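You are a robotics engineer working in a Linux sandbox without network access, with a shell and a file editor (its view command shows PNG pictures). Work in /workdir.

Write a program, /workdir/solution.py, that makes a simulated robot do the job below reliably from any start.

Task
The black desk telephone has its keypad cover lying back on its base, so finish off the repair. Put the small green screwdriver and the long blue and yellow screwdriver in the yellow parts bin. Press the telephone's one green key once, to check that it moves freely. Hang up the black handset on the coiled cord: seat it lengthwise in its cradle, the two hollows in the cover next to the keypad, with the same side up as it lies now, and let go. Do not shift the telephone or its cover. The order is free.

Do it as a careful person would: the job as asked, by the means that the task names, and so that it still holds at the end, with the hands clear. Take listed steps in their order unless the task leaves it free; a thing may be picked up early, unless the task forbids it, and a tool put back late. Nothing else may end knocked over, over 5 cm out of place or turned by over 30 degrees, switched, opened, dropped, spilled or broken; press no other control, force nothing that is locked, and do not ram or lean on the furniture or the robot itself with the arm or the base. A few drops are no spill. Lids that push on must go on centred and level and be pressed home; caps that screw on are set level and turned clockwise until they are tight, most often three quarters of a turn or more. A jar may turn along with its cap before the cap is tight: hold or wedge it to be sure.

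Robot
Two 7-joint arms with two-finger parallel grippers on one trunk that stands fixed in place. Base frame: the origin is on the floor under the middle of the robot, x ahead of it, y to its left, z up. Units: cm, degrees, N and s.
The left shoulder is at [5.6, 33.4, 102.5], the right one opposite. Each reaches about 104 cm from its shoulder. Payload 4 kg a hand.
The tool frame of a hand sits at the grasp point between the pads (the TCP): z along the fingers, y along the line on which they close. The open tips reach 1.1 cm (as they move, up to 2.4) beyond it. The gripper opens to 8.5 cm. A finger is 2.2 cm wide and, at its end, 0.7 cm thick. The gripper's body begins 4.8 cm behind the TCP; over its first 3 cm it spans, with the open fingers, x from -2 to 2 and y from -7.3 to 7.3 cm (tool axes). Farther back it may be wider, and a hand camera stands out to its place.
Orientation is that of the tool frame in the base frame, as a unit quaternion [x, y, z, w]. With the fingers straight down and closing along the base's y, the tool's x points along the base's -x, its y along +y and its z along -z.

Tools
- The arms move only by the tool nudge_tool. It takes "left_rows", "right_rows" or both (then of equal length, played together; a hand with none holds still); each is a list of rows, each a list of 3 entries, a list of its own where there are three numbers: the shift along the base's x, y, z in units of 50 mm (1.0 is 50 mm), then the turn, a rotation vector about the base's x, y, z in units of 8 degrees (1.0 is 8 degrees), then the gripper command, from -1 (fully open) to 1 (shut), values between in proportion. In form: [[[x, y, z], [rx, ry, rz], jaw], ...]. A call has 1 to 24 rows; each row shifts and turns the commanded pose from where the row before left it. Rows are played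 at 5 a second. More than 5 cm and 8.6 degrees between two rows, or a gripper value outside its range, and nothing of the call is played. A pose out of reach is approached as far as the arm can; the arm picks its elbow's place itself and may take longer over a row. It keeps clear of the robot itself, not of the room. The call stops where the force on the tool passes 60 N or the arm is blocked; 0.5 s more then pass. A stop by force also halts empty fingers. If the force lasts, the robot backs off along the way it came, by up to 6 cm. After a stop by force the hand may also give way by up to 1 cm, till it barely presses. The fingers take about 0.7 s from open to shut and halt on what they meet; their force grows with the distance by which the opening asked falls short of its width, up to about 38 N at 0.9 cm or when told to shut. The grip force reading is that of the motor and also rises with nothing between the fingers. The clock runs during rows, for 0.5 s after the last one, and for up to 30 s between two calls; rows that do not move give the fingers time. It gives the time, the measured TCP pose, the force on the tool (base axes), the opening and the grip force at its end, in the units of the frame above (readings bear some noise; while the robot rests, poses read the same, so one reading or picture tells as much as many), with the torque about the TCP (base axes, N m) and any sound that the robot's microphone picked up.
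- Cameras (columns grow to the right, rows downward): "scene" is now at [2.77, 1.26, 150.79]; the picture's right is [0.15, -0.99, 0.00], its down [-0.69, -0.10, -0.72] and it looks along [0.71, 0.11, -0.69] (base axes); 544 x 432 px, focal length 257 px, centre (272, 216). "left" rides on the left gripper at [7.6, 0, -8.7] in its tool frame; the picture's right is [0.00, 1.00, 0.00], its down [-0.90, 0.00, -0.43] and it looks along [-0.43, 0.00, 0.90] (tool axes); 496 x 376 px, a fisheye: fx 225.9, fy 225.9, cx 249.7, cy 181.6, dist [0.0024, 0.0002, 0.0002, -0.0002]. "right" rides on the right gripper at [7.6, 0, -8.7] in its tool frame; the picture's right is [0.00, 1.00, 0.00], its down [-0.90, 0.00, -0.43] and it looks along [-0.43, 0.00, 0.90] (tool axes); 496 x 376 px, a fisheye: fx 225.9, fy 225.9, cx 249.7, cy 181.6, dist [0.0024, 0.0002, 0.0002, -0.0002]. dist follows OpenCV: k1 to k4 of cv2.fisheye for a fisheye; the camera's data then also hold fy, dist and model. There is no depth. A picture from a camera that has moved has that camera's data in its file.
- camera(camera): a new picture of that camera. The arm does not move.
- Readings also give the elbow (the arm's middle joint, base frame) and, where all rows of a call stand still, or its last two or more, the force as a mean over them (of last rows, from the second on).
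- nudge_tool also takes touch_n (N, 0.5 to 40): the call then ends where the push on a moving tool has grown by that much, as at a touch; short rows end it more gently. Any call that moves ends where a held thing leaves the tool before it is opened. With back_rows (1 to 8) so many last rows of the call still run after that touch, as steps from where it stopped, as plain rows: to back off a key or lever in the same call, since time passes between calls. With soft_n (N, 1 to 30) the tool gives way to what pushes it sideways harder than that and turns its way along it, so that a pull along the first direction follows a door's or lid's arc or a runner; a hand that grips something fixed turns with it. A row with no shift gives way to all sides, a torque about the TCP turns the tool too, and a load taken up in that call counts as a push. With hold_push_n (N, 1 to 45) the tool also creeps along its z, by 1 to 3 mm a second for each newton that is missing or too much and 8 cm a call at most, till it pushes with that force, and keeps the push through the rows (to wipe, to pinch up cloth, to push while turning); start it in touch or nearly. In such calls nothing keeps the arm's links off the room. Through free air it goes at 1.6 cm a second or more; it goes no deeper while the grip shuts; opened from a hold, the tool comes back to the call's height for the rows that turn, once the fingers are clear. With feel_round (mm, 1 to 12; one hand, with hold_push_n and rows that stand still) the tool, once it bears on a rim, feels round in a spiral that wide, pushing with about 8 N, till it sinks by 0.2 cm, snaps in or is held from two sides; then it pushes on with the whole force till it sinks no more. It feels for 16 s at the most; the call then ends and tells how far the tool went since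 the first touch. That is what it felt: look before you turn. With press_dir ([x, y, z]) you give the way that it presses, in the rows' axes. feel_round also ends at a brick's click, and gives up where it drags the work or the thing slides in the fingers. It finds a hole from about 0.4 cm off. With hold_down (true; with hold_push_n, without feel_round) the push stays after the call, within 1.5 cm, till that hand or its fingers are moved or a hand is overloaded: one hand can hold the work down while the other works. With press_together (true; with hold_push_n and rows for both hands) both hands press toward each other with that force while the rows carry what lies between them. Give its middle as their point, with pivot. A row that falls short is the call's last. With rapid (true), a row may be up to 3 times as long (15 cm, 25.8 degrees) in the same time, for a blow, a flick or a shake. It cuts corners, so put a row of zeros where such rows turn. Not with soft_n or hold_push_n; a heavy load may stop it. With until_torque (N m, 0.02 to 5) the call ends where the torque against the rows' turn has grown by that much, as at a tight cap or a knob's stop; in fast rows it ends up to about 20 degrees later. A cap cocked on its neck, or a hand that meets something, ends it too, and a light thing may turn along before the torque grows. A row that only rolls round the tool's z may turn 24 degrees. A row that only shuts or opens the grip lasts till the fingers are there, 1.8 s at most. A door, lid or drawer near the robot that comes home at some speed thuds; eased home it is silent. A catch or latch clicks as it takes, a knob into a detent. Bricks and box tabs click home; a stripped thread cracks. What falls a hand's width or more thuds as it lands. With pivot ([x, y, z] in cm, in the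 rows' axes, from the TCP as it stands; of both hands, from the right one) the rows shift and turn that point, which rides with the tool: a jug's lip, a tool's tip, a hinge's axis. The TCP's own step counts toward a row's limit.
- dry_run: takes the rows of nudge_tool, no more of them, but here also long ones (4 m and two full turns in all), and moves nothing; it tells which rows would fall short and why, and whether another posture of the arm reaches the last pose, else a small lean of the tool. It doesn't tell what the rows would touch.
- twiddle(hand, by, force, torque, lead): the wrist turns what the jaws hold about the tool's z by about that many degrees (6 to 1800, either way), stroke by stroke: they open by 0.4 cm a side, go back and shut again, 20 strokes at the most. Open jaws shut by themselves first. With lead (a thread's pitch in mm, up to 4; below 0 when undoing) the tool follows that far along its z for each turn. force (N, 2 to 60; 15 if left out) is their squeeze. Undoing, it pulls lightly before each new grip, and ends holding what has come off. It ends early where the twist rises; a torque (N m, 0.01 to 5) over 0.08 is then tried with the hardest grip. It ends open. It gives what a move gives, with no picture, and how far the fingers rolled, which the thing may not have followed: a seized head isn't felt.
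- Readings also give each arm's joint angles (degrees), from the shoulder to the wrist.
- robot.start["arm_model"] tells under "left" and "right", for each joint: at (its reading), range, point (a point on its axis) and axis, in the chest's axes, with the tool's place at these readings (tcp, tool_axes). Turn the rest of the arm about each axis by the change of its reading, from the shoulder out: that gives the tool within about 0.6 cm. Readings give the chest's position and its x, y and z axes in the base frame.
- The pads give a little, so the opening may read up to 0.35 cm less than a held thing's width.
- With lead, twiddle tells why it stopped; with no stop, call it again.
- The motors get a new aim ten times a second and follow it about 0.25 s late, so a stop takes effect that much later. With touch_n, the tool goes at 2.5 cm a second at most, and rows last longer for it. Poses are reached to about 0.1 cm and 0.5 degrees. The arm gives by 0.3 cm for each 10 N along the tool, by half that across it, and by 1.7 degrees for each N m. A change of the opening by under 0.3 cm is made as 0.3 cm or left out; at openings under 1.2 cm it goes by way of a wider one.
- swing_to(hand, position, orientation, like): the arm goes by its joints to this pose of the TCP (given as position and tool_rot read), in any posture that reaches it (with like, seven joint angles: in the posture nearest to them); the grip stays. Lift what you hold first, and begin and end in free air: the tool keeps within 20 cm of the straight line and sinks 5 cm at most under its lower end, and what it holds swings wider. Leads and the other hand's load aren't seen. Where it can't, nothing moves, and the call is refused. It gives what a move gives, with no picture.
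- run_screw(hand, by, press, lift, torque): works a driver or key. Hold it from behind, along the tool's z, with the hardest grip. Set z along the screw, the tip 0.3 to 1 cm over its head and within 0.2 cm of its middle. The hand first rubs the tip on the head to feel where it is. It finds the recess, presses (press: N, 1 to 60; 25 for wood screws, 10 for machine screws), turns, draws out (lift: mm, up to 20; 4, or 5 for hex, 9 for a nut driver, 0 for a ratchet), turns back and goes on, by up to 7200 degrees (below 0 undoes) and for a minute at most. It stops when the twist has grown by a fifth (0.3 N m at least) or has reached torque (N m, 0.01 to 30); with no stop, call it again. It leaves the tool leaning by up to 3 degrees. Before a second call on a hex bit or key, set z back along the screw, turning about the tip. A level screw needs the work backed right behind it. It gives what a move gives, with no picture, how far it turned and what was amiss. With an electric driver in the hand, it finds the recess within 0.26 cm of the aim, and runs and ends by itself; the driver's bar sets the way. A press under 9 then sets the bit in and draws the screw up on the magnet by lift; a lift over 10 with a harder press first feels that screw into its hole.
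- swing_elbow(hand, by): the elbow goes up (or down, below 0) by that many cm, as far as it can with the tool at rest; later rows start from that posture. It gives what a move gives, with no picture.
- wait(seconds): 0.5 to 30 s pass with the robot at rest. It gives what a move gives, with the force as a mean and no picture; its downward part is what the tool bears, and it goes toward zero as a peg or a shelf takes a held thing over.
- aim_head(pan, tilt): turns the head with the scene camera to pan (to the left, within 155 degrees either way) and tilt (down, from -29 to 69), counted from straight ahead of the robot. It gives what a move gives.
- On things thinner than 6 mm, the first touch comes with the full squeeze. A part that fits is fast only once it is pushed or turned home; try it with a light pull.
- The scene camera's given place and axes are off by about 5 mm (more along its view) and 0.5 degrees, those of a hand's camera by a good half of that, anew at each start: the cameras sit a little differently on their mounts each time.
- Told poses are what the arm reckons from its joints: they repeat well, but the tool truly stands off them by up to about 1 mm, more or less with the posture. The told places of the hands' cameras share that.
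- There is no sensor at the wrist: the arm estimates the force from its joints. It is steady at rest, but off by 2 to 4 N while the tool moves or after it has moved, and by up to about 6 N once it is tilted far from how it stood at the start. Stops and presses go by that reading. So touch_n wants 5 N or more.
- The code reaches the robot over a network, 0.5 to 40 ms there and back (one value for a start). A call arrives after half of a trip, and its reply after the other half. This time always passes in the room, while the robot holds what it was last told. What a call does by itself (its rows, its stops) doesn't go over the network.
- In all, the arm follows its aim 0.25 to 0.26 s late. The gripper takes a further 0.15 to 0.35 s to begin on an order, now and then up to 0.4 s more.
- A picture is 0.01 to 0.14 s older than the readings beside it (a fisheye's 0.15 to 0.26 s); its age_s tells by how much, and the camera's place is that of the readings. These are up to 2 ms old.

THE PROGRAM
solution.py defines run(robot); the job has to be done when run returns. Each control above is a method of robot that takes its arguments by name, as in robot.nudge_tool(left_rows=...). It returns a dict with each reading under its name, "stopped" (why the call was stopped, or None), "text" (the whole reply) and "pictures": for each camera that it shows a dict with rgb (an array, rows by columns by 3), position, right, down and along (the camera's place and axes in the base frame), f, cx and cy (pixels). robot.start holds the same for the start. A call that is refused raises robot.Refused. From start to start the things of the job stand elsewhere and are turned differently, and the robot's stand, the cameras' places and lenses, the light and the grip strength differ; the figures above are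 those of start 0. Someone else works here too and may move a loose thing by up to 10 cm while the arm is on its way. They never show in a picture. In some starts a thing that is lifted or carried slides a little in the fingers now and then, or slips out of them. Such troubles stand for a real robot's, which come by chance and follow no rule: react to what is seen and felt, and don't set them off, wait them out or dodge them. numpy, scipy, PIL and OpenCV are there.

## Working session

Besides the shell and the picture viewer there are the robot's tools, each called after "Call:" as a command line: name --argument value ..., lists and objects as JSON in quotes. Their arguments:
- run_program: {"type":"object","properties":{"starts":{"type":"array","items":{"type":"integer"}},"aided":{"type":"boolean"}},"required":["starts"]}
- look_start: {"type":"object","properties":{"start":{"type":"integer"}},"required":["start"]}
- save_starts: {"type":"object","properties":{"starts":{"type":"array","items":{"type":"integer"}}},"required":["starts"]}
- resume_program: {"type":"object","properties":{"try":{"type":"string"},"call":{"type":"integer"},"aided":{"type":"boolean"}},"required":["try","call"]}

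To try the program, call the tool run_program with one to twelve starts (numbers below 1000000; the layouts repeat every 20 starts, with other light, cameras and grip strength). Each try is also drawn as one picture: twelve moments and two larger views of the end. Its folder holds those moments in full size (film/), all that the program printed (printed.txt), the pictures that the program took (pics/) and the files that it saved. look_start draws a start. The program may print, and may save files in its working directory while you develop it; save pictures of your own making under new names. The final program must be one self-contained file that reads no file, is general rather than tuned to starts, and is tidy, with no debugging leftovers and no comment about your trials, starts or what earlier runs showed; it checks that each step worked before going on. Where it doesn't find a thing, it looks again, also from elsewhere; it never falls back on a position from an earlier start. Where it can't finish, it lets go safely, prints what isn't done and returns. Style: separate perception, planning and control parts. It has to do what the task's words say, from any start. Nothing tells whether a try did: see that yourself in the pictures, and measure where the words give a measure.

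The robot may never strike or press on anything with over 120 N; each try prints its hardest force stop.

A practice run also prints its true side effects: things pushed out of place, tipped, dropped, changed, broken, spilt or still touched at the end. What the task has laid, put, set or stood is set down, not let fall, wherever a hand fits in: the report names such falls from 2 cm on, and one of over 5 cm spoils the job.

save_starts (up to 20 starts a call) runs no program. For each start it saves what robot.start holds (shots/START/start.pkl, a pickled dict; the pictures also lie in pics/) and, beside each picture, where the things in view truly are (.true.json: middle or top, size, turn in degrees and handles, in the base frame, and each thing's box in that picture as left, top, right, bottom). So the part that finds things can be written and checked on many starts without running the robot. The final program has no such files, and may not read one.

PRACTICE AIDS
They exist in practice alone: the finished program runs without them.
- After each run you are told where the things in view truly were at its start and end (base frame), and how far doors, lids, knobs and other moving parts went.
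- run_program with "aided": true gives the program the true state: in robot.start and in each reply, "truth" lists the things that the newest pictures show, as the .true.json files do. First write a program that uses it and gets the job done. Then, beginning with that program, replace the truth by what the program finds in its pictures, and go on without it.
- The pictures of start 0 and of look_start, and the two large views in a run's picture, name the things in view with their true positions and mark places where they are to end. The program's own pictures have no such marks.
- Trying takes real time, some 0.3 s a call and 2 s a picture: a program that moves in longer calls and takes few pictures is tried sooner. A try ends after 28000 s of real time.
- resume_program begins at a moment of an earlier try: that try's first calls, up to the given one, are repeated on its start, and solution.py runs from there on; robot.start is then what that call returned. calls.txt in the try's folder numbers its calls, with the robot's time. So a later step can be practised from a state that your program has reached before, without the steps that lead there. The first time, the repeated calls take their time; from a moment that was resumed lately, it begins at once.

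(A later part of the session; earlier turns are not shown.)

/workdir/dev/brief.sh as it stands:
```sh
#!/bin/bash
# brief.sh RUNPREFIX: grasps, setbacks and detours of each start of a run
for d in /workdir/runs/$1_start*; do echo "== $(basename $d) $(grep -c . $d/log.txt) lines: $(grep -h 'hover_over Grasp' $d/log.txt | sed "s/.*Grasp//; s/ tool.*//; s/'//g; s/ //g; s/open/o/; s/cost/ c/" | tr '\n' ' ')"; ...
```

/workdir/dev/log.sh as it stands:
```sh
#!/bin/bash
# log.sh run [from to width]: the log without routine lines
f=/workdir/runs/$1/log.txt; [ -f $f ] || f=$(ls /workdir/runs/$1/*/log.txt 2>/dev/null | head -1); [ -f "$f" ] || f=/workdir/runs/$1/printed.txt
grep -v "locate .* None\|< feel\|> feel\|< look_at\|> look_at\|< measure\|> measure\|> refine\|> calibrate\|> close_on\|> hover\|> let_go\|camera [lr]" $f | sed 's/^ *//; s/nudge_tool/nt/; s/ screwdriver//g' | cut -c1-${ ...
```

Call:
run_program --starts '[57,54,42,43,45,46]' --aided true

```text
start 57: the program ran to its end; ended at 444 s after 181 calls; force stops 0; side effects: none; picture: runs/023_start57/film.png
truly, at the start (base frame, cm): green screwdriver middle [71.7, 0.3, 75.6], turned -132.0 degrees; parts bin middle [60.4, 22.3, 81.2], turned -45.0 degrees; blue screwdriver middle [69.5, -18.2, 75.9], turned -141.0 degrees; telephone handset middle [40.8, 7.0, 77.0], turned 166.0 degrees; handset cradle top [53.4, -9.8, 77.7], turned -45.0 degrees; star key middle [52.8, -17.1, 78.2], slid to -0.0 (shut 0.0, open 0.2); seven key middle [54.1, -15.8, 78.3], slid to -0.0 (shut 0.0, open 0.2); zero key middle [54.4, -18.6, 78.2], slid to -0.0 (shut 0.0, open 0.2); four key middle [55.4, -14.5, 78.5], slid to -0.0 (shut 0.0, open 0.2); eight key middle [55.6, -17.3, 78.3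], slid to -0.0 (shut 0.0, open 0.2); hash key middle [55.9, -20.2, 78.2], slid to -0.0 (shut 0.0, open 0.2); one key middle [56.7, -13.2, 78.7], slid to -0.0 (shut 0.0, open 0.2); five key middle [56.9, -16.0, 78.5], slid to -0.0 (shut 0.0, open 0.2); nine key middle [57.2, -18.9, 78.3], slid to -0.0 (shut 0.0, open 0.2); two key middle [58.2, -14.8, 78.7], slid to -0.0 (shut 0.0, open 0.2); three key middle [59.8, -16.3, 78.7], slid to -0.0 (shut 0.0, open 0.2)
truly, at the end (base frame, cm): green screwdriver middle [57.5, 18.5, 76.0], turned 175.0 degrees; parts bin middle [60.4, 22.3, 81.2], turned -45.0 degrees; blue screwdriver middle [59.3, 23.5, 76.3], turned -160.0 degrees; speaker key middle [57.7, -21.9, 78.2], slid to -0.0 (shut 0.0, open 0.2); telephone handset middle [53.4, -10.1, 79.7], turned -45.0 degrees; handset cradle top [53.3, -9.8, 77.7], turned -45.0 degrees
truly, parts that move: star key slides from 0 (shut) to 2 (open) mm: -0 at the start, -0 to -0 on the way, -0 at the end; seven key slides from 0 (shut) to 2 (open) mm: -0 at the start, -0 to -0 on the way, -0 at the end; zero key slides from 0 (shut) to 2 (open) mm: -0 at the start, -0 to -0 on the way, -0 at the end; four key slides from 0 (shut) to 2 (open) mm: -0 at the start, -0 to -0 on the way, -0 at the end; eight key slides from 0 (shut) to 2 (open) mm: -0 at the start, -0 to -0 on the way, -0 at the end; hash key slides from 0 (shut) to 2 (open) mm: -0 at the start, -0 to -0 on the way, -0 at the end; one key slides from 0 (shut) to 2 (open) mm: -0 at the start, -0 to -0 on the way, -0 at the end; five key slides from 0 (shut) to 2 (open) mm: -0 at the start, -0 to -0 on the way, -0 at the end
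Done.
cpu 118 s

start 54: the program ran to its end; ended at 387 s after 161 calls; force stops 0; side effects: none; picture: runs/023_start54/film.png
truly, at the start (base frame, cm): green screwdriver middle [73.7, 13.6, 75.6], turned 122.0 degrees; parts bin middle [60.5, 22.3, 81.2], turned -45.0 degrees; blue screwdriver middle [69.5, -18.2, 75.9], turned -141.0 degrees; telephone handset middle [40.8, 7.0, 77.0], turned 166.0 degrees; handset cradle top [53.4, -9.9, 77.7], turned -45.0 degrees; telephone cover middle [57.9, -12.8, 78.0], turned -45.0 degrees; strip of black tape middle [34.1, -5.6, 75.0], turned -45.0 degrees
truly, at the end (base frame, cm): green screwdriver middle [56.0, 19.4, 76.0], turned -97.0 degrees; parts bin middle [60.5, 22.3, 81.2], turned -45.0 degrees; blue screwdriver middle [62.0, 21.6, 76.3], turned 69.0 degrees; speaker key middle [57.7, -21.9, 78.2], slid to -0.0 (shut 0.0, open 0.2); telephone handset middle [53.3, -10.1, 79.7], turned -45.0 degrees; handset cradle top [53.3, -9.8, 77.7], turned -45.0 degrees
truly, parts that move: multimeter dial turns from 0 (shut) to 90 (open) degrees: -0 at the start, -0 to -0 on the way, -0 at the end; glue gun trigger slides from 0 (shut) to 11 (open) mm: -0 at the start, -0 to -0 on the way, -0 at the end; speaker key slides from 0 (shut) to 2 (open) mm: -0 at the start, -0 to 1.5 on the way, -0 at the end; hold key slides from 0 (shut) to 2 (open) mm: -0 at the start, -0 to -0 on the way, -0 at the end; two key slides from 0 (shut) to 2 (open) mm: -0 at the start, -0 to -0 on the way, -0 at the end; mute key slides from 0 (shut) to 2 (open) mm: -0 at the start, -0 to -0 on the way, -0 at the end; memory one key slides from 0 (shut) to 2 (open) mm: -0 at the start, -0 to -0 on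 the way, -0 at the end; exit key slides from 0 (shut) to 2 (open) mm: -0 at the start, -0 to -0 on the way, -0 at the end
Done.
cpu 80 s

start 42: the program ran to its end; ended at 426 s after 176 calls; force stops 0; side effects: none; picture: runs/023_start42/film.png
truly, at the start (base frame, cm): green screwdriver middle [69.9, 17.7, 75.6], turned 135.0 degrees; parts bin middle [56.9, 25.8, 81.2], turned -45.0 degrees; blue screwdriver middle [66.0, -14.7, 75.9], turned -141.0 degrees; speaker key middle [54.2, -18.4, 78.2], slid to -0.0 (shut 0.0, open 0.2); telephone handset middle [37.2, 10.6, 77.0], turned 166.0 degrees; handset cradle top [49.8, -6.3, 77.7], turned -45.0 degrees; coiled cord middle [42.7, 14.0, 75.5]; star key middle [49.2, -13.5, 78.2], slid to -0.0 (shut 0.0, open 0.2); hook switch middle [54.7, -1.4, 78.6], slid to -0.0 (shut 0.0, open 0.6); zero key middle [50.8, -15.1, 78.2], slid to -0.0 (shut 0.0, open 0.2); seven key middle [50.5, -12.2, 78.3], slid to -0.0 (shut 0.0, open 0.2); eight key middle [52.1, -13.8, 78.3], slid to -0.0 (shut 0.0, open 0.2); hash key middle [52.4, -16.7, 78.2], slid to -0.0 (shut 0.0, open 0.2); four key middle [51.8, -10.9, 78.5], slid to -0.0 (shut 0.0, open 0.2); nine key middle [53.7, -15.4, 78.3], slid to -0.0 (shut 0.0, open 0.2); five key middle [53.4, -12.5, 78.5], slid to -0.0 (shut 0.0, open 0.2)
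truly, at the end (base frame, cm): green screwdriver middle [52.2, 22.9, 76.0], turned -96.0 degrees; parts bin middle [56.9, 25.8, 81.2], turned -45.0 degrees; blue screwdriver middle [57.3, 26.3, 76.3], turned 75.0 degrees; speaker key middle [54.2, -18.3, 78.2], slid to -0.0 (shut 0.0, open 0.2); telephone handset middle [49.8, -6.7, 79.7], turned -45.0 degrees; handset cradle top [49.8, -6.3, 77.7], turned -45.0 degrees
truly, parts that move: speaker key slides from 0 (shut) to 2 (open) mm: -0 at the start, -0 to 1.5 on the way, -0 at the end; star key slides from 0 (shut) to 2 (open) mm: -0 at the start, -0 to -0 on the way, -0 at the end; hook switch slides from 0 (shut) to 6 (open) mm: -0 at the start, -0 to -0 on the way, -0 at the end; zero key slides from 0 (shut) to 2 (open) mm: -0 at the start, -0 to -0 on the way, -0 at the end; seven key slides from 0 (shut) to 2 (open) mm: -0 at the start, -0 to -0 on the way, -0 at the end; eight key slides from 0 (shut) to 2 (open) mm: -0 at the start, -0 to -0 on the way, -0 at the end; hash key slides from 0 (shut) to 2 (open) mm: -0 at the start, -0 to -0 on the way, -0 at the end; four key slides from 0 (shut) to 2 (open) mm: -0 at the start, -0 to -0 on the way, -0 at the end
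Done.
cpu 98 s

start 43: the program ran to its end; ended at 460 s after 186 calls; force stops 0; side effects: none; picture: runs/023_start43/film.png
truly, at the start (base frame, cm): green screwdriver middle [78.4, 0.1, 75.6], turned 21.0 degrees; parts bin middle [67.5, 15.2, 81.2], turned -45.0 degrees; blue screwdriver middle [76.6, -25.3, 75.9], turned -141.0 degrees; speaker key middle [64.8, -29.0, 78.2], slid to -0.0 (shut 0.0, open 0.2); telephone handset middle [47.8, -0.1, 77.0], turned 166.0 degrees; handset cradle top [60.4, -16.9, 77.7], turned -45.0 degrees; coiled cord middle [53.4, 3.4, 75.5]; strip of black tape middle [41.2, -12.6, 75.0], turned -45.0 degrees; star key middle [59.9, -24.1, 78.2], slid to -0.0 (shut 0.0, open 0.2); seven key middle [61.1, -22.9, 78.3], slid to -0.0 (shut 0.0, open 0.2); zero key middle [61.4, -25.7, 78.2], slid to -0.0 (shut 0.0, open 0.2); four key middle [62.4, -21.6, 78.5], slid to -0.0 (shut 0.0, open 0.2); eight key middle [62.7, -24.4, 78.3], slid to -0.0 (shut 0.0, open 0.2); hash key middle [63.0, -27.3, 78.2], slid to -0.0 (shut 0.0, open 0.2); one key middle [63.7, -20.3, 78.7], slid to -0.0 (shut 0.0, open 0.2); five key middle [64.0, -23.1, 78.5], slid to -0.0 (shut 0.0, open 0.2)
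truly, at the end (base frame, cm): green screwdriver middle [64.7, 15.4, 76.0], turned 87.0 degrees; parts bin middle [67.5, 15.2, 81.3], turned -45.0 degrees; blue screwdriver middle [67.7, 15.1, 76.3], turned -104.0 degrees; speaker key middle [64.8, -29.0, 78.2], slid to -0.0 (shut 0.0, open 0.2); telephone handset middle [60.4, -17.2, 79.7], turned -45.0 degrees; handset cradle top [60.4, -16.9, 77.7], turned -45.0 degrees
truly, parts that move: speaker key slides from 0 (shut) to 2 (open) mm: -0 at the start, -0 to 1.5 on the way, -0 at the end; star key slides from 0 (shut) to 2 (open) mm: -0 at the start, -0 to -0 on the way, -0 at the end; seven key slides from 0 (shut) to 2 (open) mm: -0 at the start, -0 to -0 on the way, -0 at the end; zero key slides from 0 (shut) to 2 (open) mm: -0 at the start, -0 to -0 on the way, -0 at the end; four key slides from 0 (shut) to 2 (open) mm: -0 at the start, -0 to -0 on the way, -0 at the end; eight key slides from 0 (shut) to 2 (open) mm: -0 at the start, -0 to -0 on the way, -0 at the end; hash key slides from 0 (shut) to 2 (open) mm: -0 at the start, -0 to -0 on the way, -0 at the end; one key slides from 0 (shut) to 2 (open) mm: -0 at the start, -0 to -0 on the way, -0 at the end
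Done.
cpu 113 s

start 45: the program ran to its end; ended at 441 s after 191 calls; force stops 0; side effects: none; picture: runs/023_start45/film.png
truly, at the start (base frame, cm): green screwdriver middle [79.6, 20.9, 75.6], turned -1.0 degrees; parts bin middle [64.0, 25.8, 81.2], turned -45.0 degrees; blue screwdriver middle [73.1, -14.7, 75.9], turned -141.0 degrees; telephone handset middle [44.3, 10.6, 77.0], turned 166.0 degrees; handset cradle top [56.9, -6.3, 77.7], turned -45.0 degrees; telephone cover middle [61.5, -9.2, 78.0], turned -45.0 degrees; coiled cord middle [49.8, 14.0, 75.5]; strip of black tape middle [37.7, -2.0, 75.0], turned -45.0 degrees; telephone base middle [63.1, -7.7, 76.7], turned -46.0 degrees
truly, at the end (base frame, cm): green screwdriver middle [60.3, 25.1, 76.0], turned 84.0 degrees; parts bin middle [64.0, 25.8, 81.3], turned -45.0 degrees; blue screwdriver middle [64.4, 25.9, 76.3], turned -105.0 degrees; speaker key middle [61.2, -18.3, 78.2], slid to -0.0 (shut 0.0, open 0.2); telephone handset middle [56.6, -6.4, 79.7], turned -45.0 degrees; handset cradle top [56.9, -6.3, 77.7], turned -45.0 degrees
truly, parts that move: glue gun trigger slides from 0 (shut) to 11 (open) mm: -0 at the start, -0 to -0 on the way, -0 at the end; speaker key slides from 0 (shut) to 2 (open) mm: -0 at the start, -0 to 1.5 on the way, -0 at the end; two key slides from 0 (shut) to 2 (open) mm: -0 at the start, -0 to -0 on the way, -0 at the end; hold key slides from 0 (shut) to 2 (open) mm: -0 at the start, -0 to -0 on the way, -0 at the end; one key slides from 0 (shut) to 2 (open) mm: -0 at the start, -0 to -0 on the way, -0 at the end; mute key slides from 0 (shut) to 2 (open) mm: -0 at the start, -0 to -0 on the way, -0 at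 the end; memory one key slides from 0 (shut) to 2 (open) mm: -0 at the start, -0 to -0 on the way, -0 at the end; five key slides from 0 (shut) to 2 (open) mm: -0 at the start, -0 to -0 on the way, -0 at the end
Done.
cpu 106 s

start 46: the program ran to its end; ended at 499 s after 201 calls; force stops 0; side effects: none; picture: runs/023_start46/film.png
truly, at the start (base frame, cm): green screwdriver middle [70.0, 5.5, 75.6], turned -71.0 degrees; parts bin middle [60.4, 22.3, 81.2], turned -45.0 degrees; blue screwdriver middle [69.5, -18.2, 75.9], turned -141.0 degrees; telephone handset middle [40.8, 7.0, 77.0], turned 166.0 degrees; handset cradle top [53.4, -9.8, 77.7], turned -45.0 degrees; star key middle [52.8, -17.1, 78.2], slid to -0.0 (shut 0.0, open 0.2); seven key middle [54.1, -15.8, 78.3], slid to -0.0 (shut 0.0, open 0.2); zero key middle [54.4, -18.6, 78.2], slid to -0.0 (shut 0.0, open 0.2); five key middle [56.9, -16.0, 78.5], slid to -0.0 (shut 0.0, open 0.2); coiled cord middle [46.3, 10.5, 75.5]; telephone cover middle [57.9, -12.8, 78.0], turned -45.0 degrees; strip of black tape middle [34.1, -5.5, 75.0], turned -45.0 degrees; telephone base middle [59.6, -11.3, 76.7], turned -46.0 degrees; smartphone middle [70.2, -28.6, 79.5], turned -40.0 degrees
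truly, at the end (base frame, cm): green screwdriver middle [54.7, 21.1, 76.0], turned 78.0 degrees; parts bin middle [60.4, 22.3, 81.2], turned -45.0 degrees; blue screwdriver middle [60.9, 23.1, 76.3], turned 76.0 degrees; speaker key middle [57.7, -21.9, 78.2], slid to -0.0 (shut 0.0, open 0.2); telephone handset middle [53.2, -10.2, 79.7], turned -44.0 degrees; handset cradle top [53.3, -9.8, 77.7], turned -45.0 degrees
truly, parts that move: star key slides from 0 (shut) to 2 (open) mm: -0 at the start, -0 to -0 on the way, -0 at the end; seven key slides from 0 (shut) to 2 (open) mm: -0 at the start, -0 to -0 on the way, -0 at the end; zero key slides from 0 (shut) to 2 (open) mm: -0 at the start, -0 to -0 on the way, -0 at the end; five key slides from 0 (shut) to 2 (open) mm: -0 at the start, -0 to -0 on the way, -0 at the end; speaker key slides from 0 (shut) to 2 (open) mm: -0 at the start, -0 to 1.5 on the way, -0 at the end; mute key slides from 0 (shut) to 2 (open) mm: -0 at the start, -0 to -0 on the way, -0 at the end; hold key slides from 0 (shut) to 2 (open) mm: -0 at the start, -0 to -0 on the way, -0 at the end; one key slides from 0 (shut) to 2 (open) mm: -0 at the start, -0 to -0 on the way, -0 at the end
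Done.
cpu 134 s
```

```bash
cd /workdir && dev/brief.sh 023 170
```

```text
== 023_start42 334 lines: (left,-2.2,180,12)o3.0 c0.75 (left,-2.2,180,12)o3.0 c0.75 (right,-3.6,0,6)o3.0 c2.23 (left,0.0,0,-6)o7.0 c0.04 
100: < close_on False
== 023_start43 362 lines: (right,-1.2,0,18)o3.0 c1.26 (right,-5.7,0,-18)o3.5 c2.08 (left,-5.7,180,24)o4.1 c0.28 (right,0.0,0,-6)o7.0 c0.02 
== 023_start45 365 lines: (left,-1.2,0,6)o6.0 c2.02 (right,-5.7,180,18)o3.5 c2.54 (left,-3.6,0,-6)o3.6 c0.26 (left,0.0,0,-6)o7.0 c0.02 
== 023_start46 389 lines: (left,-2.2,0,0)o3.0 c0.47 (left,-2.2,0,-6)o3.0 c0.62 (right,-5.7,180,18)o3.5 c2.50 (left,-3.6,180,6)o3.6 c0.26 (left,0.0,0,-6)o7.0 c0.02 
100: < close_on False
== 023_start54 305 lines: (left,-2.2,180,12)o3.0 c0.75 (right,-3.6,0,0)o3.0 c3.16 (left,0.0,0,-6)o7.0 c0.02 
== 023_start57 358 lines: (right,-2.2,180,18)o3.0 c0.92 (right,-5.7,180,6)o3.5 c1.64 (left,-3.6,0,-12)o3.6 c0.34 (left,0.0,0,-6)o7.0 c0.02 
```

View /workdir/runs/023_start57/film.png

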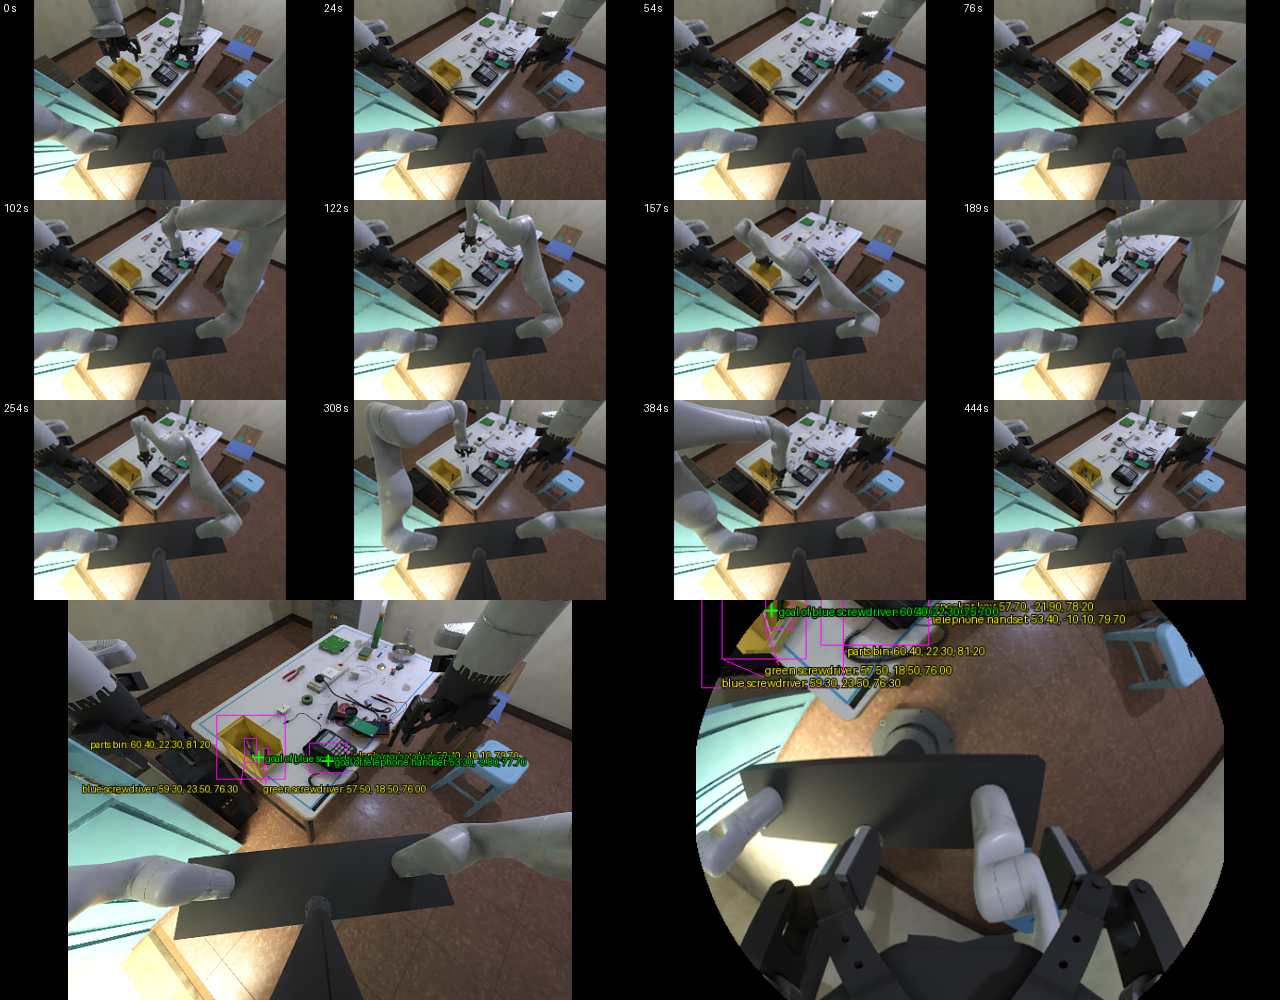

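```bash
cd /workdir && sed -n 72,125p runs/023_start42/log.txt | cut -c1-190; echo; sed -n 85,112p runs/023_start46/log.txt | cut -c1-190
```

```text
      > find green screwdriver
        #41 swing_to R t=116 at [69.11, 14.29, 95.5] F [-1.3, -2.3, -1.9] w 8.51 j3 -0
        #43 camera right
          locate green screwdriver (70.03 17.52 75.63|yaw 135.9 pitch 3.0)
          locate parts bin (56.93 25.96 75.00|yaw -45.5 pitch -0.0)
          locate blue screwdriver None
      > calibrate left
      #44 swing_to R t=126 at [25.97, -26.06, 118.05] F [0.5, 0.3, -0.7] w 8.51 j3 1
      #45 swing_to L t=130 at [71.35, 16.31, 95.27] F [-0.8, 0.2, -0.6] w 8.51 j3 -2
      > refine left green screwdriver Grasp('left', -2.2, 180, 12) open 3.0 cost 0.75 tool (71.33 16.26 77.60|yaw -44.1 pitch -12.0)
        #47 camera left
          locate green screwdriver (70.06 17.63 75.63|yaw 135.6 pitch 3.0)
          locate parts bin (56.93 25.96 75.00|yaw -45.5 pitch -0.0)
      < refine Grasp('left', -2.2, 180, 12) open 3.0 cost 0.75 tool (71.35 16.37 77.60|yaw -44.4 pitch -12.0)
      #48 nudge_tool L t=139 rows 3 at [71.31, 16.29, 95.32] F [-0.4, -0.3, -0.7] w 3.00 j3 -2
      #49 nudge_tool L t=140 rows 6 at [71.27, 16.34, 85.68] F [0.0, -0.9, -0.8] w 3.00 j3 -1 | green [-4.0, -0.0, 9.4] span 2.1
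      > refine left green screwdriver Grasp('left', -2.2, 180, 12) open 3.0 cost 0.75 tool (71.35 16.37 77.60|yaw -44.4 pitch -12.0)
        #51 camera left
          locate green screwdriver (70.08 17.58 75.63|yaw 135.9 pitch 3.0)
          locate parts bin None
      < refine Grasp('left', -2.2, 180, 12) open 3.0 cost 0.75 tool (71.37 16.33 77.60|yaw -44.1 pitch -12.0)
      #52 nudge_tool L t=147 rows 1 at [71.36, 16.24, 85.67] F [0.5, -0.1, -0.5] w 3.00 j3 -1 | green [-4.1, -0.0, 9.4] span 2.1
    < hover_over Grasp('left', -2.2, 180, 12) open 3.0 cost 0.75 tool (71.37 16.33 77.60|yaw -44.1 pitch -12.0)
    > close_on green screwdriver Grasp('left', -2.2, 180, 12) open 3.0 cost 0.75 tool (71.37 16.33 77.60|yaw -44.1 pitch -12.0)
      > feel_toward (71.38 16.32 77.56|yaw -44.1 pitch -12.0)
        #53 nudge_tool L t=152 rows 21 at [71.31, 16.32, 77.61] F [0.8, -0.7, -1.1] w 3.00 j3 -2 | green [0.6, 4.8, 2.2] span 2.7
      < feel_toward 0.09
      #55 camera left
    < close_on False
    > hover_over green screwdriver function
      > find green screwdriver
        #56 nudge_tool L t=157 rows 16 at [71.38, 16.3, 95.49] F [0.9, 0.7, -2.0] w 3.00 j3 -2
        #57 nudge_tool L t=159 rows 3 at [71.37, 16.31, 95.39] F [0.9, 0.6, -1.6] w 8.51 j3 -2
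        #58 swing_to L t=162 at [68.52, 17.01, 95.52] F [1.3, 1.0, -2.1] w 8.51 j3 1
        #60 camera left
          locate green screwdriver (68.90 12.02 75.63|yaw 129.5 pitch 3.0)
          locate parts bin (56.93 25.96 75.00|yaw -45.5 pitch -0.0)
          locate blue screwdriver (65.84 -14.52 75.90|yaw -144.8 pitch 3.0)
      > calibrate left
      #61 swing_to L t=172 at [70.03, 10.62, 95.31] F [0.4, -0.1, -0.8] w 8.51 j3 -1
      > refine left green screwdriver Grasp('left', -2.2, 180, 12) open 3.0 cost 0.75 tool (70.05 10.63 77.60|yaw -50.5 pitch -12.0)
        #63 camera left
          locate green screwdriver (68.87 12.11 75.63|yaw 129.4 pitch 3.0)
          locate parts bin (56.93 25.96 75.00|yaw -45.5 pitch -0.0)
      < refine Grasp('left', -2.2, 180, 12) open 3.0 cost 0.75 tool (70.02 10.72 77.60|yaw -50.6 pitch -12.0)
      #64 nudge_tool L t=181 rows 3 at [70.03, 10.63, 95.32] F [0.4, -0.1, -0.7] w 2.90 j3 -1
      #65 nudge_tool L t=183 rows 6 at [70.07, 10.73, 85.53] F [0.8, 2.6, -0.1] w 2.90 j3 -2 | green [-3.9, 0.2, 9.3] span 2.7
      > refine left green screwdriver Grasp('left', -2.2, 180, 12) open 3.0 cost 0.75 tool (70.02 10.72 77.60|yaw -50.6 pitch -12.0)
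        #67 camera left
          locate green screwdriver (68.87 12.04 75.63|yaw 129.9 pitch 3.0)
          locate parts bin None
      < refine Grasp('left', -2.2, 180, 12) open 3.0 cost 0.75 tool (70.02 10.65 77.60|yaw -50.1 pitch -12.0)
      #68 nudge_tool L t=191 rows 1 at [70.06, 10.64, 85.63] F [0.8, 2.5, -0.4] w 2.90 j3 -2 | green [-4.0, 0.1, 9.4] span 2.7
    < hover_over Grasp('left', -2.2, 180, 12) open 3.0 cost 0.75 tool (70.02 10.65 77.60|yaw -50.1 pitch -12.0)

      < refine Grasp('left', -2.2, 0, 0) open 3.0 cost 0.47 tool (69.32 7.77 77.43|yaw -71.2 pitch -0.0)
      #48 nudge_tool L t=140 rows 3 at [69.28, 7.77, 95.29] F [-0.1, 0.3, 0.5] w 2.93 j3 -3
      #49 nudge_tool L t=142 rows 6 at [69.29, 7.78, 85.48] F [-0.1, -0.2, 1.7] w 2.93 j3 -0 | green [2.4, 0.1, 9.9] span 2.1
      > refine left green screwdriver Grasp('left', -2.2, 0, 0) open 3.0 cost 0.47 tool (69.32 7.77 77.43|yaw -71.2 pitch -0.0)
        #51 camera left
          locate green screwdriver (70.00 5.67 75.63|yaw -71.3 pitch 3.0)
          locate parts bin None
      < refine Grasp('left', -2.2, 0, 0) open 3.0 cost 0.47 tool (69.30 7.76 77.43|yaw -71.3 pitch -0.0)
      #52 nudge_tool L t=150 rows 1 at [69.29, 7.76, 85.46] F [0.0, 0.9, 1.7] w 2.93 j3 -0 | green [2.4, 0.1, 9.9] span 2.1
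    < hover_over Grasp('left', -2.2, 0, 0) open 3.0 cost 0.47 tool (69.30 7.76 77.43|yaw -71.3 pitch -0.0)
    > close_on green screwdriver Grasp('left', -2.2, 0, 0) open 3.0 cost 0.47 tool (69.30 7.76 77.43|yaw -71.3 pitch -0.0)
      > feel_toward (69.30 7.76 77.38|yaw -71.3 pitch -0.0)
        #53 nudge_tool L t=154 rows 21 at [69.29, 7.74, 77.38] F [-0.7, 0.7, 3.4] w 2.93 j3 -1 | green [-2.0, -0.6, 1.8] span 2.1
      < feel_toward 0.02
      #55 camera left
    < close_on False
    > hover_over green screwdriver function
      > find green screwdriver
        #56 nudge_tool L t=159 rows 16 at [69.27, 7.78, 95.07] F [-1.0, -0.1, 0.2] w 2.93 j3 -1
        #57 nudge_tool L t=160 rows 1 at [69.27, 7.77, 95.22] F [-1.7, 1.3, 0.7] w 2.93 j3 -1
        #58 nudge_tool L t=162 rows 3 at [69.27, 7.77, 95.2] F [-0.6, 1.6, 1.0] w 8.53 j3 -1
        #59 swing_to L t=165 at [66.65, 8.6, 95.45] F [0.6, -1.5, 3.1] w 8.53 j3 0
        #61 camera left
          locate green screwdriver (69.20 9.96 75.63|yaw -71.4 pitch 3.0)
          locate parts bin (60.45 22.40 75.00|yaw -44.8 pitch -0.0)
          locate blue screwdriver (69.43 -18.30 75.90|yaw -141.5 pitch 3.0)
      > calibrate left
      #62 swing_to L t=179 at [68.58, 11.89, 95.37] F [0.7, -1.3, -0.1] w 8.53 j3 -3
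```

```bash
cd /workdir && cat dev/n13.py dev/n5.py dev/k5.py dev/k1.py dev/lib.py
```

```text
from n5 import *
def build2(run,stop):
    i=int(run.split('start')[1]); sc=Scene(); B,Pn=layout(i)[:2]
    for c,v,p in replay(run,stop):
        sc.poses={BIN:B,PHONE:Pn,**p}
        sc.clutter.carve(v.without(sc.pieces(PHONE,BIN))); last=v
        for k in sc.pieces(BLUE,GREEN,HANDSET): sc.clutter.open[sc.clutter.levels<k[:,2].max()+0.4]|=sc.clutter.under([k])
    sc.certainties[BLUE]=2.0; sc.locate(last,BLUE); sc.map_clutter(); return sc
if __name__=='__main__':
  ims=[]
  for a in sys.argv[1:]:
    run,_,stop=a.partition(':'); i=int(run.split('start')[1])
    sc=build2(run,int(stop) if stop else first_blue_close(run)); t=time.time()
    gs=sorted(plan_taking(sc,BLUE,RS),key=lambda g:g.cost); t=time.time()-t; g=gs[0]
    rod=mapped(g.tool@g.hold,BLUE.rod[:,:3]); over=(sc.clutter.gap(rod+(0,0,2.5))-np.minimum(BLUE.rod[:,3]+0.2,1)).min()
    d=plan_drag(sc,BLUE,g,reaches[g.side])
    print(a,'%.1fs'%t,' | '.join('%s o%.1f %.1f'%(str(g.style).replace("'","").replace(' ',''),g.opening,g.cost) for g in gs[:3]),'over %.1f'%over,'slab %.1f'%slab_gap(i,g),'drag',None if d is None else origin(d)-origin(g.tool),flush=True)
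    ims.append(zoom(sc,i,16,4))
  montage(ims,4)
from k5 import *
import pickle
def replay(run,stop=None):
    """views with the loose things' poses as the program had them"""
    L=open('/workdir/runs/'+run+'/log.txt').read().splitlines(); w={'L':8.5,'R':8.5}; out=[]; mounts={}; poses={}; holding=False
    S={'blue screwdriver':BLUE,'green screwdriver':GREEN,'handset':HANDSET}
    for l in L:
        if m:=re.search(r'#(\d+) nudge_tool (.) .* w ([\d.]+)',l): w[m.group(2)]=float(m.group(3))
        if m:=re.search(r'> (close_on|look_at_load|press_key|check_cradle)',l): holding=True
        if re.search(r'> (find|check_bin|refine)',l): holding=False
        if m:=re.search(r'#(\d+) camera (left|right)',l):
            if stop and int(m.group(1))>stop: break
            if not holding: out.append([int(m.group(1)),m.group(2),w[m.group(2)[0].upper()],dict(poses)])
        if m:=re.search(r'locate (.*) \((\S+) (\S+) (\S+)\|yaw (\S+)',l):
            if m.group(1) in S:
                sh=S[m.group(1)]; poses[sh]=sh.lying(float(m.group(2)),float(m.group(3)),float(m.group(5)))
                if out: out[-1][3]=dict(poses)
        if 'keys' in l and '{' in l: mounts=ast.literal_eval(l[l.index('{'):])
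    return [(c,load(pic(run,c),o,twist(np.array(mounts[s]))),p) for c,s,o,p in out]
def first_blue_close(run):
    last=None
    for l in open('/workdir/runs/'+run+'/log.txt'):
        if m:=re.search(r'#(\d+) camera',l): last=int(m.group(1))
        if '> close_on blue' in l: return last
def build(run,stop):
    i=int(run.split('start')[1]); sc=Scene(); B,Pn=layout(i)[:2]
    for c,v,p in replay(run,stop):
        sc.poses={BIN:B,PHONE:Pn,**p}
        sc.map_clutter(v)
    return sc
def zoom(sc,i,half=16,k=6):
    c=sc.clutter; top=((c.gaps==0)*(c.levels-TABLE)[:,None,None]).max(0)
    im=cv2.applyColorMap(np.uint8(top/5.5*255),cv2.COLORMAP_JET)[...,::-1].copy(); im[(top==0)]=(90,90,90); im[c.open[0]&(top==0)]=255
    im=cv2.resize(im,None,fx=k,fy=k,interpolation=cv2.INTER_NEAREST)
    px=lambda p: np.int32((c.index(np.asarray(p))[:0:-1].T+0.5)*k)
    cv2.polylines(im,[px(mapped(phone_slab(i)[1],[(-8.5,-3.95,0),(8.5,-3.95,0),(8.5,3.95,0),(-8.5,3.95,0)]))],True,(0,0,0),1)
    for p in sc.pieces(*sc.poses): cv2.polylines(im,[cv2.convexHull(px(p))],True,(255,0,255),1)
    m=px([origin(layout(i)[2])+(3,-3,0)])[0]; h=int(half/c.CELL*k)
    im=np.pad(im,((h,h),(h,h),(0,0)))[m[1]:m[1]+2*h,m[0]:m[0]+2*h]
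    return im[::-1]
if __name__=='__main__':
    ims=[]
    for run,stop in [('021_start34',90),('021_start34',145),('021_start34',185),('021_start40',None),('021_start33',None),('021_start31',None)]:
        sc=build(run,stop or first_blue_close(run)); ims.append(zoom(sc,int(run.split('start')[1])))
    montage(ims,3)
from k4 import *
from plantest import reaches,RS
def scene_from(run,i=None,upto='close_on',green=None):
    j=int(run.split('start')[1]); i=j if i is None else i
    sc=Scene(); sc.poses=dict(zip((BIN,PHONE,BLUE,HANDSET,GREEN),layout(i)))
    D=layout(i)[0]@inv(layout(j)[0]); vs=views_of(run,upto)
    for v in vs: v.pose=D@v.pose
    g=sc.poses[GREEN]; sc.poses[GREEN]=D@layout(j)[4]
    sc.map_clutter(*vs); sc.poses[GREEN]=g; sc.footprints=sc.pieces(*sc.poses)
    return sc,vs
def slab_gap(i,g):
    fr,slab=phone_slab(i)
    pts=np.vstack([mapped(shift(z=z)@g.entering(g.opening),dense(g.opening)) for z in np.arange(0,6,0.5)]+[mapped(g.tool,dense(g.width))])
    b=np.abs(mapped(inv(slab),pts))-(8.5,3.95,0.55)
    return (norm(np.maximum(b,0),axis=-1)+np.minimum(b.max(-1),0)).min()
def dense(o): return np.vstack([mirrored(along_line(finger_outline(o),0.3)),mirrored(along_line(finger_outline(o),0.3)*(0,1,1)),hand_points(o)])
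def show(sc,i,half=40):
    c=sc.clutter; top=((c.gaps==0)*(c.levels-TABLE)[:,None,None]).max(0)
    im=cv2.applyColorMap(np.uint8(top/5.5*255),cv2.COLORMAP_JET)[...,::-1].copy(); im[(top==0)]=(90,90,90); im[c.open[0]&(top==0)]=255
    im=cv2.resize(im,None,fx=3,fy=3,interpolation=cv2.INTER_NEAREST)
    px=lambda p: np.int32((c.index(np.asarray(p))[:0:-1].T+0.5)*3)
    cv2.polylines(im,[px(mapped(phone_slab(i)[1],[(-8.5,-3.95,0),(8.5,-3.95,0),(8.5,3.95,0),(-8.5,3.95,0)]))],True,(0,0,0),1)
    for p in sc.pieces(*sc.poses): cv2.polylines(im,[cv2.convexHull(px(p))],True,(255,0,255),1)
    m=px([origin(sc.poses[PHONE])])[0]; h=int(half/c.CELL*3)
    im=np.pad(im,((h,h),(h,h),(0,0)))[m[1]:m[1]+2*h,m[0]:m[0]+2*h]
    return im[::-1]
if __name__=='__main__':
    ims=[]
    for run in sys.argv[1:]:
        t=time.time(); sc,vs=scene_from(run); print(run,len(vs),time.time()-t); ims.append(show(sc,int(run.split('start')[1])))
    montage(ims,2)
from lib import *
import re
def pic(run,call):
    n=0
    for l in open(f'/workdir/runs/{run}/calls.txt'):
        m=re.match(r'\s*(\d+)',l)
        if m and 'camera' in l.split()[:4]:
            if int(m.group(1))==call: break
            n+=1
    fs=[f for f in sorted(glob.glob(f'/workdir/runs/{run}/pics/*.png')) if not os.path.basename(f).startswith('000')]
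    return fs[n]
def P(x,y,z,yaw,pitch): return shift(x,y,z)@turn('z',yaw)@turn('y',pitch)
if __name__=='__main__':
    ims=[]
    for call,sh,w,told,fit in [(67,BLUE,2.79,P(73.13,-7.59,83.95,-140.6,3.2),P(73.23,-7.62,84.92,-139.6,-3.2)),(96,BLUE,2.67,P(67.79,14.83,83.88,-179.1,2.8),P(68.03,14.85,84.44,-179.6,3.3)),
        (140,GREEN,1.53,P(78.71,26.36,83.69,36.3,3.1),P(77.39,25.38,86.57,36.4,-39.2)),(198,GREEN,1.53,P(78.64,26.43,83.53,36.2,2.8),P(78.62,26.35,83.53,36.2,2.8))]:
        v=load(pic('017_start21',call),w)
        a=fit_outline(v,sh,told,AS_TAKEN)
        print(call,agreement(v,sh,told),agreement(v,sh,a),agreement(v,sh,fit),unevenness(v,sh,a),unevenness(v,sh,fit))
        ims.append(draw(v,[(sh,a)],[silhouette(v,sh,a)],2.0)[180:752,280:720])
    montage(ims,4)
import sys, json, time, glob, os
sys.path.insert(0,'/workdir/dev')
from PIL import Image
for _f in ('a_geometry','b_shapes','c_perception','d_planning'):
    exec(compile(open(f'/workdir/src/{_f}.py').read(),_f,'exec'))
from layouts import things
np.set_printoptions(precision=2,suppress=True,linewidth=190)
def layout(i):
    th=things(i%20); b=th['parts bin']['centre']
    B=shift(b[0],b[1],TABLE)@turn('z',-45); C=B@shift(17.71,-27.73)
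    P=C@shift(5.3,1.15); blue=BLUE.lying(*origin(C@shift(17.36,5.52))[:2],-141); H=HANDSET.lying(*origin(C@shift(-20.84,3.02))[:2],-104)
    g=th.get('green screwdriver',{'centre':[79.6,20.9],'yaw':5}); G=GREEN.lying(*g['centre'][:2],g['yaw'])
    return B,P,blue,H,G
def load(path,opening=8.5,mount=None):
    d=json.load(open(path[:-4]+'.json')); d['rgb']=np.array(Image.open(path).convert('RGB'))
    v=View(d,np.eye(4) if mount is None else mount); v.raw=d['rgb']
    if v.fisheye is not None:
        v.tool=v.told@inv(CAMERA_MOUNT); v.blocked|=v.covered([mapped(v.tool,p) for p in hand_pieces(opening)])
    return v
def draw(v,items=(),masks=(),scale=1.0):
    im=cv2.resize(v.raw,None,fx=scale,fy=scale,interpolation=cv2.INTER_CUBIC); im=(255*(im/255.)**0.75).astype(np.uint8)
    def outline(m,c):
        m=cv2.resize(m.astype(np.uint8),im.shape[1::-1],interpolation=cv2.INTER_NEAREST); im[(m>0)&(cv2.erode(m,np.ones((3,3)))==0)]=c
    outline(v.blocked,(255,0,255))
    for m in masks: outline(m,(0,255,255))
    for solid,pose in items:
        if pose is None: continue
        px=v.pixels.reshape(-1,2); k=close_by(v,solid,pose,px,2.5); m=np.zeros(len(px),bool); m[k]=solid.gaps(pose,v.eye,v.rays(px[k]))<0; outline(m.reshape(v.blocked.shape),(255,0,0))
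    return im
def montage(ims,cols,out='/workdir/view/a.png'):
    h=max(i.shape[0] for i in ims); w=max(i.shape[1] for i in ims); M=np.zeros((h*((len(ims)+cols-1)//cols),w*cols,3),np.uint8)
    for k,i in enumerate(ims): M[k//cols*h:k//cols*h+i.shape[0],k%cols*w:k%cols*w+i.shape[1]]=i
    Image.fromarray(M).save(out)
def err(p,t):
    if p is None: return 'None'
    d=inv(t)@p; return '(%.2f %.2f %.2f|%.1f)'%(*origin(d),heading(d))
```

```bash
cd /workdir && dev/log.sh 021_start34 75 150 175; cd dev; time python n13.py 021_start34:128 021_start34:131
```

```text
> carry (56.57 21.13 92.15|yaw 82.0 pitch -11.9)
#66 nt L t=168 rows 1 at [56.56, 21.06, 92.17] F [-1.8, 0.0, -0.3] w 1.51 j3 20 | green [-2.3, -0.0, 1.5] span 2.4
#67 nt L t=172 rows 16 at [56.6, 21.03, 86.36] F [-0.1, 1.4, 1.2] w 1.51 j3 19 | green [-2.3, -0.1, 1.5] span 2.4
#68 nt L t=177 rows 21 at [56.58, 21.07, 78.32] F [-0.8, -0.5, 1.0] w 1.51 j3 19 | green [-2.4, -0.0, 1.6] span 2.5
#69 nt L t=178 rows 3 at [56.58, 21.07, 78.33] F [-0.7, -0.5, 1.3] w 3.13 j3 19 | green [-2.5, -0.2, 1.9] span 2.1
#70 nt L t=182 rows 16 at [56.57, 21.07, 96.26] F [-1.5, 1.5, -0.4] w 3.13 j3 21
#71 nt L t=184 rows 3 at [56.57, 21.06, 96.23] F [-1.6, 1.5, -0.6] w 8.53 j3 21
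< lower_into_bin True
> check_bin
#72 swing_to L t=189 at [57.54, 22.82, 99.9] F [-1.1, 0.3, -0.1] w 8.53 j3 -0
locate parts bin (60.38 22.30 75.00|yaw -44.7 pitch -0.0)
locate green (55.82 19.30 75.93|yaw -97.0 pitch 3.0)
in bin ['green']
> stow blue
> check_bin
locate parts bin (60.38 22.29 75.00|yaw -44.7 pitch -0.0)
locate green (55.82 19.27 75.93|yaw -97.1 pitch 3.0)
in bin ['green']
> pick_up blue function
> find blue
#77 swing_to L t=200 at [56.56, 6.21, 95.53] F [-1.4, -1.1, -0.8] w 8.53 j3 -0
locate blue (69.24 -17.77 75.90|yaw -146.9 pitch 3.0)
locate parts bin (60.38 22.29 75.00|yaw -44.7 pitch -0.0)
#80 swing_to L t=207 at [71.85, -12.75, 95.55] F [-1.1, 1.0, -0.6] w 8.53 j3 -1
locate blue (69.48 -18.31 75.90|yaw -141.6 pitch 3.0)
#83 swing_to L t=217 at [25.96, 26.01, 118.01] F [0.5, 0.6, 1.5] w 8.53 j3 1
#84 swing_to R t=221 at [73.77, -15.11, 95.69] F [-0.8, -1.3, -0.1] w 8.48 j3 -2
locate blue (69.56 -18.32 75.90|yaw -141.0 pitch 3.0)
locate parts bin (60.38 22.29 75.00|yaw -44.7 pitch -0.0)
< refine Grasp('right', -5.7, 180, 12) open 3.5 cost 2.13 tool (73.80 -15.02 77.69|yaw 38.2 pitch -12.0)
#87 nt R t=228 rows 3 at [73.75, -15.11, 95.67] F [-0.5, -0.9, -0.3] w 3.57 j3 -2
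#88 nt R t=230 rows 6 at [73.77, -14.94, 85.58] F [-0.4, 0.8, 1.5] w 3.57 j3 -2 | blue  [-7.3, 0.5, 8.3] span 4.0
locate blue (69.58 -18.33 75.90|yaw -140.9 pitch 3.0)
locate parts bin (60.38 22.29 75.00|yaw -44.7 pitch -0.0)
< refine Grasp('right', -5.7, 180, 12) open 3.5 cost 1.98 tool (73.81 -15.01 77.69|yaw 38.3 pitch -12.0)
#91 nt R t=235 rows 1 at [73.78, -14.95, 85.62] F [-0.1, 0.8, 1.3] w 3.57 j3 -2 | blue  [-7.3, 0.5, 8.4] span 4.0
< hover_over Grasp('right', -5.7, 180, 12) open 3.5 cost 1.98 tool (73.81 -15.01 77.69|yaw 38.3 pitch -12.0)
#92 nt R t=240 rows 21 at [73.79, -14.9, 77.64] F [-0.7, 0.6, 0.6] w 3.57 j3 -3 | blue  [-5.7, -0.0, 0.6] span 4.0
#95 nt R t=242 rows 3 at [73.8, -14.91, 77.68] F [-0.1, -0.2, 1.0] w 2.69 j3 -3 | blue  [-5.7, -0.0, 0.6] span 4.0
< close_on True
#96 nt R t=244 rows 7 at [73.8, -14.96, 85.72] F [-0.8, -0.5, -1.0] w 0.00 j3 -3 STOPPED row 7 (right hand): the held thing left the tool; the commanded 
! pick_up: it slipped out of the fingers
! stow: it slipped out of the fingers
> recover
#98 nt R t=248 rows 3 at [73.8, -14.96, 85.71] F [-0.9, -0.5, -1.0] w 4.33 j3 -3
#99 nt R t=250 rows 9 at [73.74, -14.99, 95.65] F [1.0, 0.4, -1.8] w 4.33 j3 -3
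#100 nt R t=252 rows 3 at [73.75, -14.99, 95.63] F [1.0, 0.5, -1.7] w 8.53 j3 -3
> stow blue
> check_bin
#101 swing_to R t=254 at [58.31, 20.26, 99.89] F [-1.1, -1.9, -0.2] w 8.53 j3 0
locate parts bin (60.41 22.34 75.00|yaw -44.7 pitch -0.0)
locate green (55.89 19.33 75.93|yaw -97.0 pitch 3.0)
in bin ['green']
> pick_up blue function
> find blue
#104 swing_to R t=260 at [71.35, -15.36, 95.5] F [0.9, 1.5, -1.1] w 8.53 j3 -0
locate blue (67.30 -19.54 75.90|yaw -145.7 pitch 3.0)
locate parts bin (60.50 21.96 75.00|yaw -44.8 pitch -0.0)
#107 swing_to R t=268 at [73.32, -15.38, 95.36] F [0.7, -0.1, -0.7] w 8.53 j3 -2
locate blue (67.19 -19.55 75.90|yaw -145.9 pitch 3.0)
locate parts bin (60.50 21.96 75.00|yaw -44.8 pitch -0.0)
< refine Grasp('right', -7.3, 180, 0) open 3.6 cost 2.68 tool (73.27 -15.54 77.50|yaw 34.1 pitch 0.0)
#110 nt R t=275 rows 3 at [73.34, -15.43, 95.4] F [0.8, 0.0, 0.1] w 3.57 j3 -2
#111 nt R t=277 rows 6 at [73.32, -15.61, 85.48] F [0.3, 0.0, 1.0] w 3.57 j3 -3
locate blue (67.21 -19.56 75.90|yaw -145.3 pitch 3.0)
locate parts bin (60.50 21.96 75.00|yaw -44.8 pitch -0.0)
< refine Grasp('right', -7.3, 180, 0) open 3.6 cost 2.31 tool (73.25 -15.48 77.50|yaw 34.7 pitch 0.0)
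#114 nt R t=283 rows 1 at [73.23, -15.52, 85.57] F [0.3, -1.2, 2.2] w 3.57 j3 -3
< hover_over Grasp('right', -7.3, 180, 0) open 3.6 cost 2.31 tool (73.25 -15.48 77.50|yaw 34.7 pitch 0.0)
#115 nt R t=288 rows 21 at [73.27, -15.58, 77.46] F [-1.1, 1.4, 1.8] w 3.57 j3 -3 | blue  [-7.2, -0.1, 1.6] span 4.0
#118 nt R t=290 rows 3 at [73.27, -15.58, 77.51] F [-1.1, 1.4, 2.0] w 2.73 j3 -3 | blue  [-7.2, -0.1, 1.6] span 4.0
< close_on True
#119 nt R t=292 rows 7 at [73.28, -15.55, 84.83] F [0.7, 1.0, -0.6] w 0.00 j3 -3 STOPPED row 7 (right hand): the held thing left the tool; the commanded 
! pick_up: it slipped out of the fingers
! stow: it slipped out of the fingers
> recover
021_start34:128 2.6s (right,-7.3,180,0) o3.6 2.1 | (right,-7.3,0,0) o3.6 2.3 | (right,-7.3,180,6) o3.6 3.0 over 2.4 slab 0.7 drag None
021_start34:131 3.3s (right,-7.3,180,0) o3.6 1.9 | (right,-7.3,0,0) o3.6 2.1 | (right,-7.3,180,6) o3.6 3.0 over 2.4 slab 0.7 drag None
real	0m19.293s
user	0m18.991s
sys	0m0.973s
```

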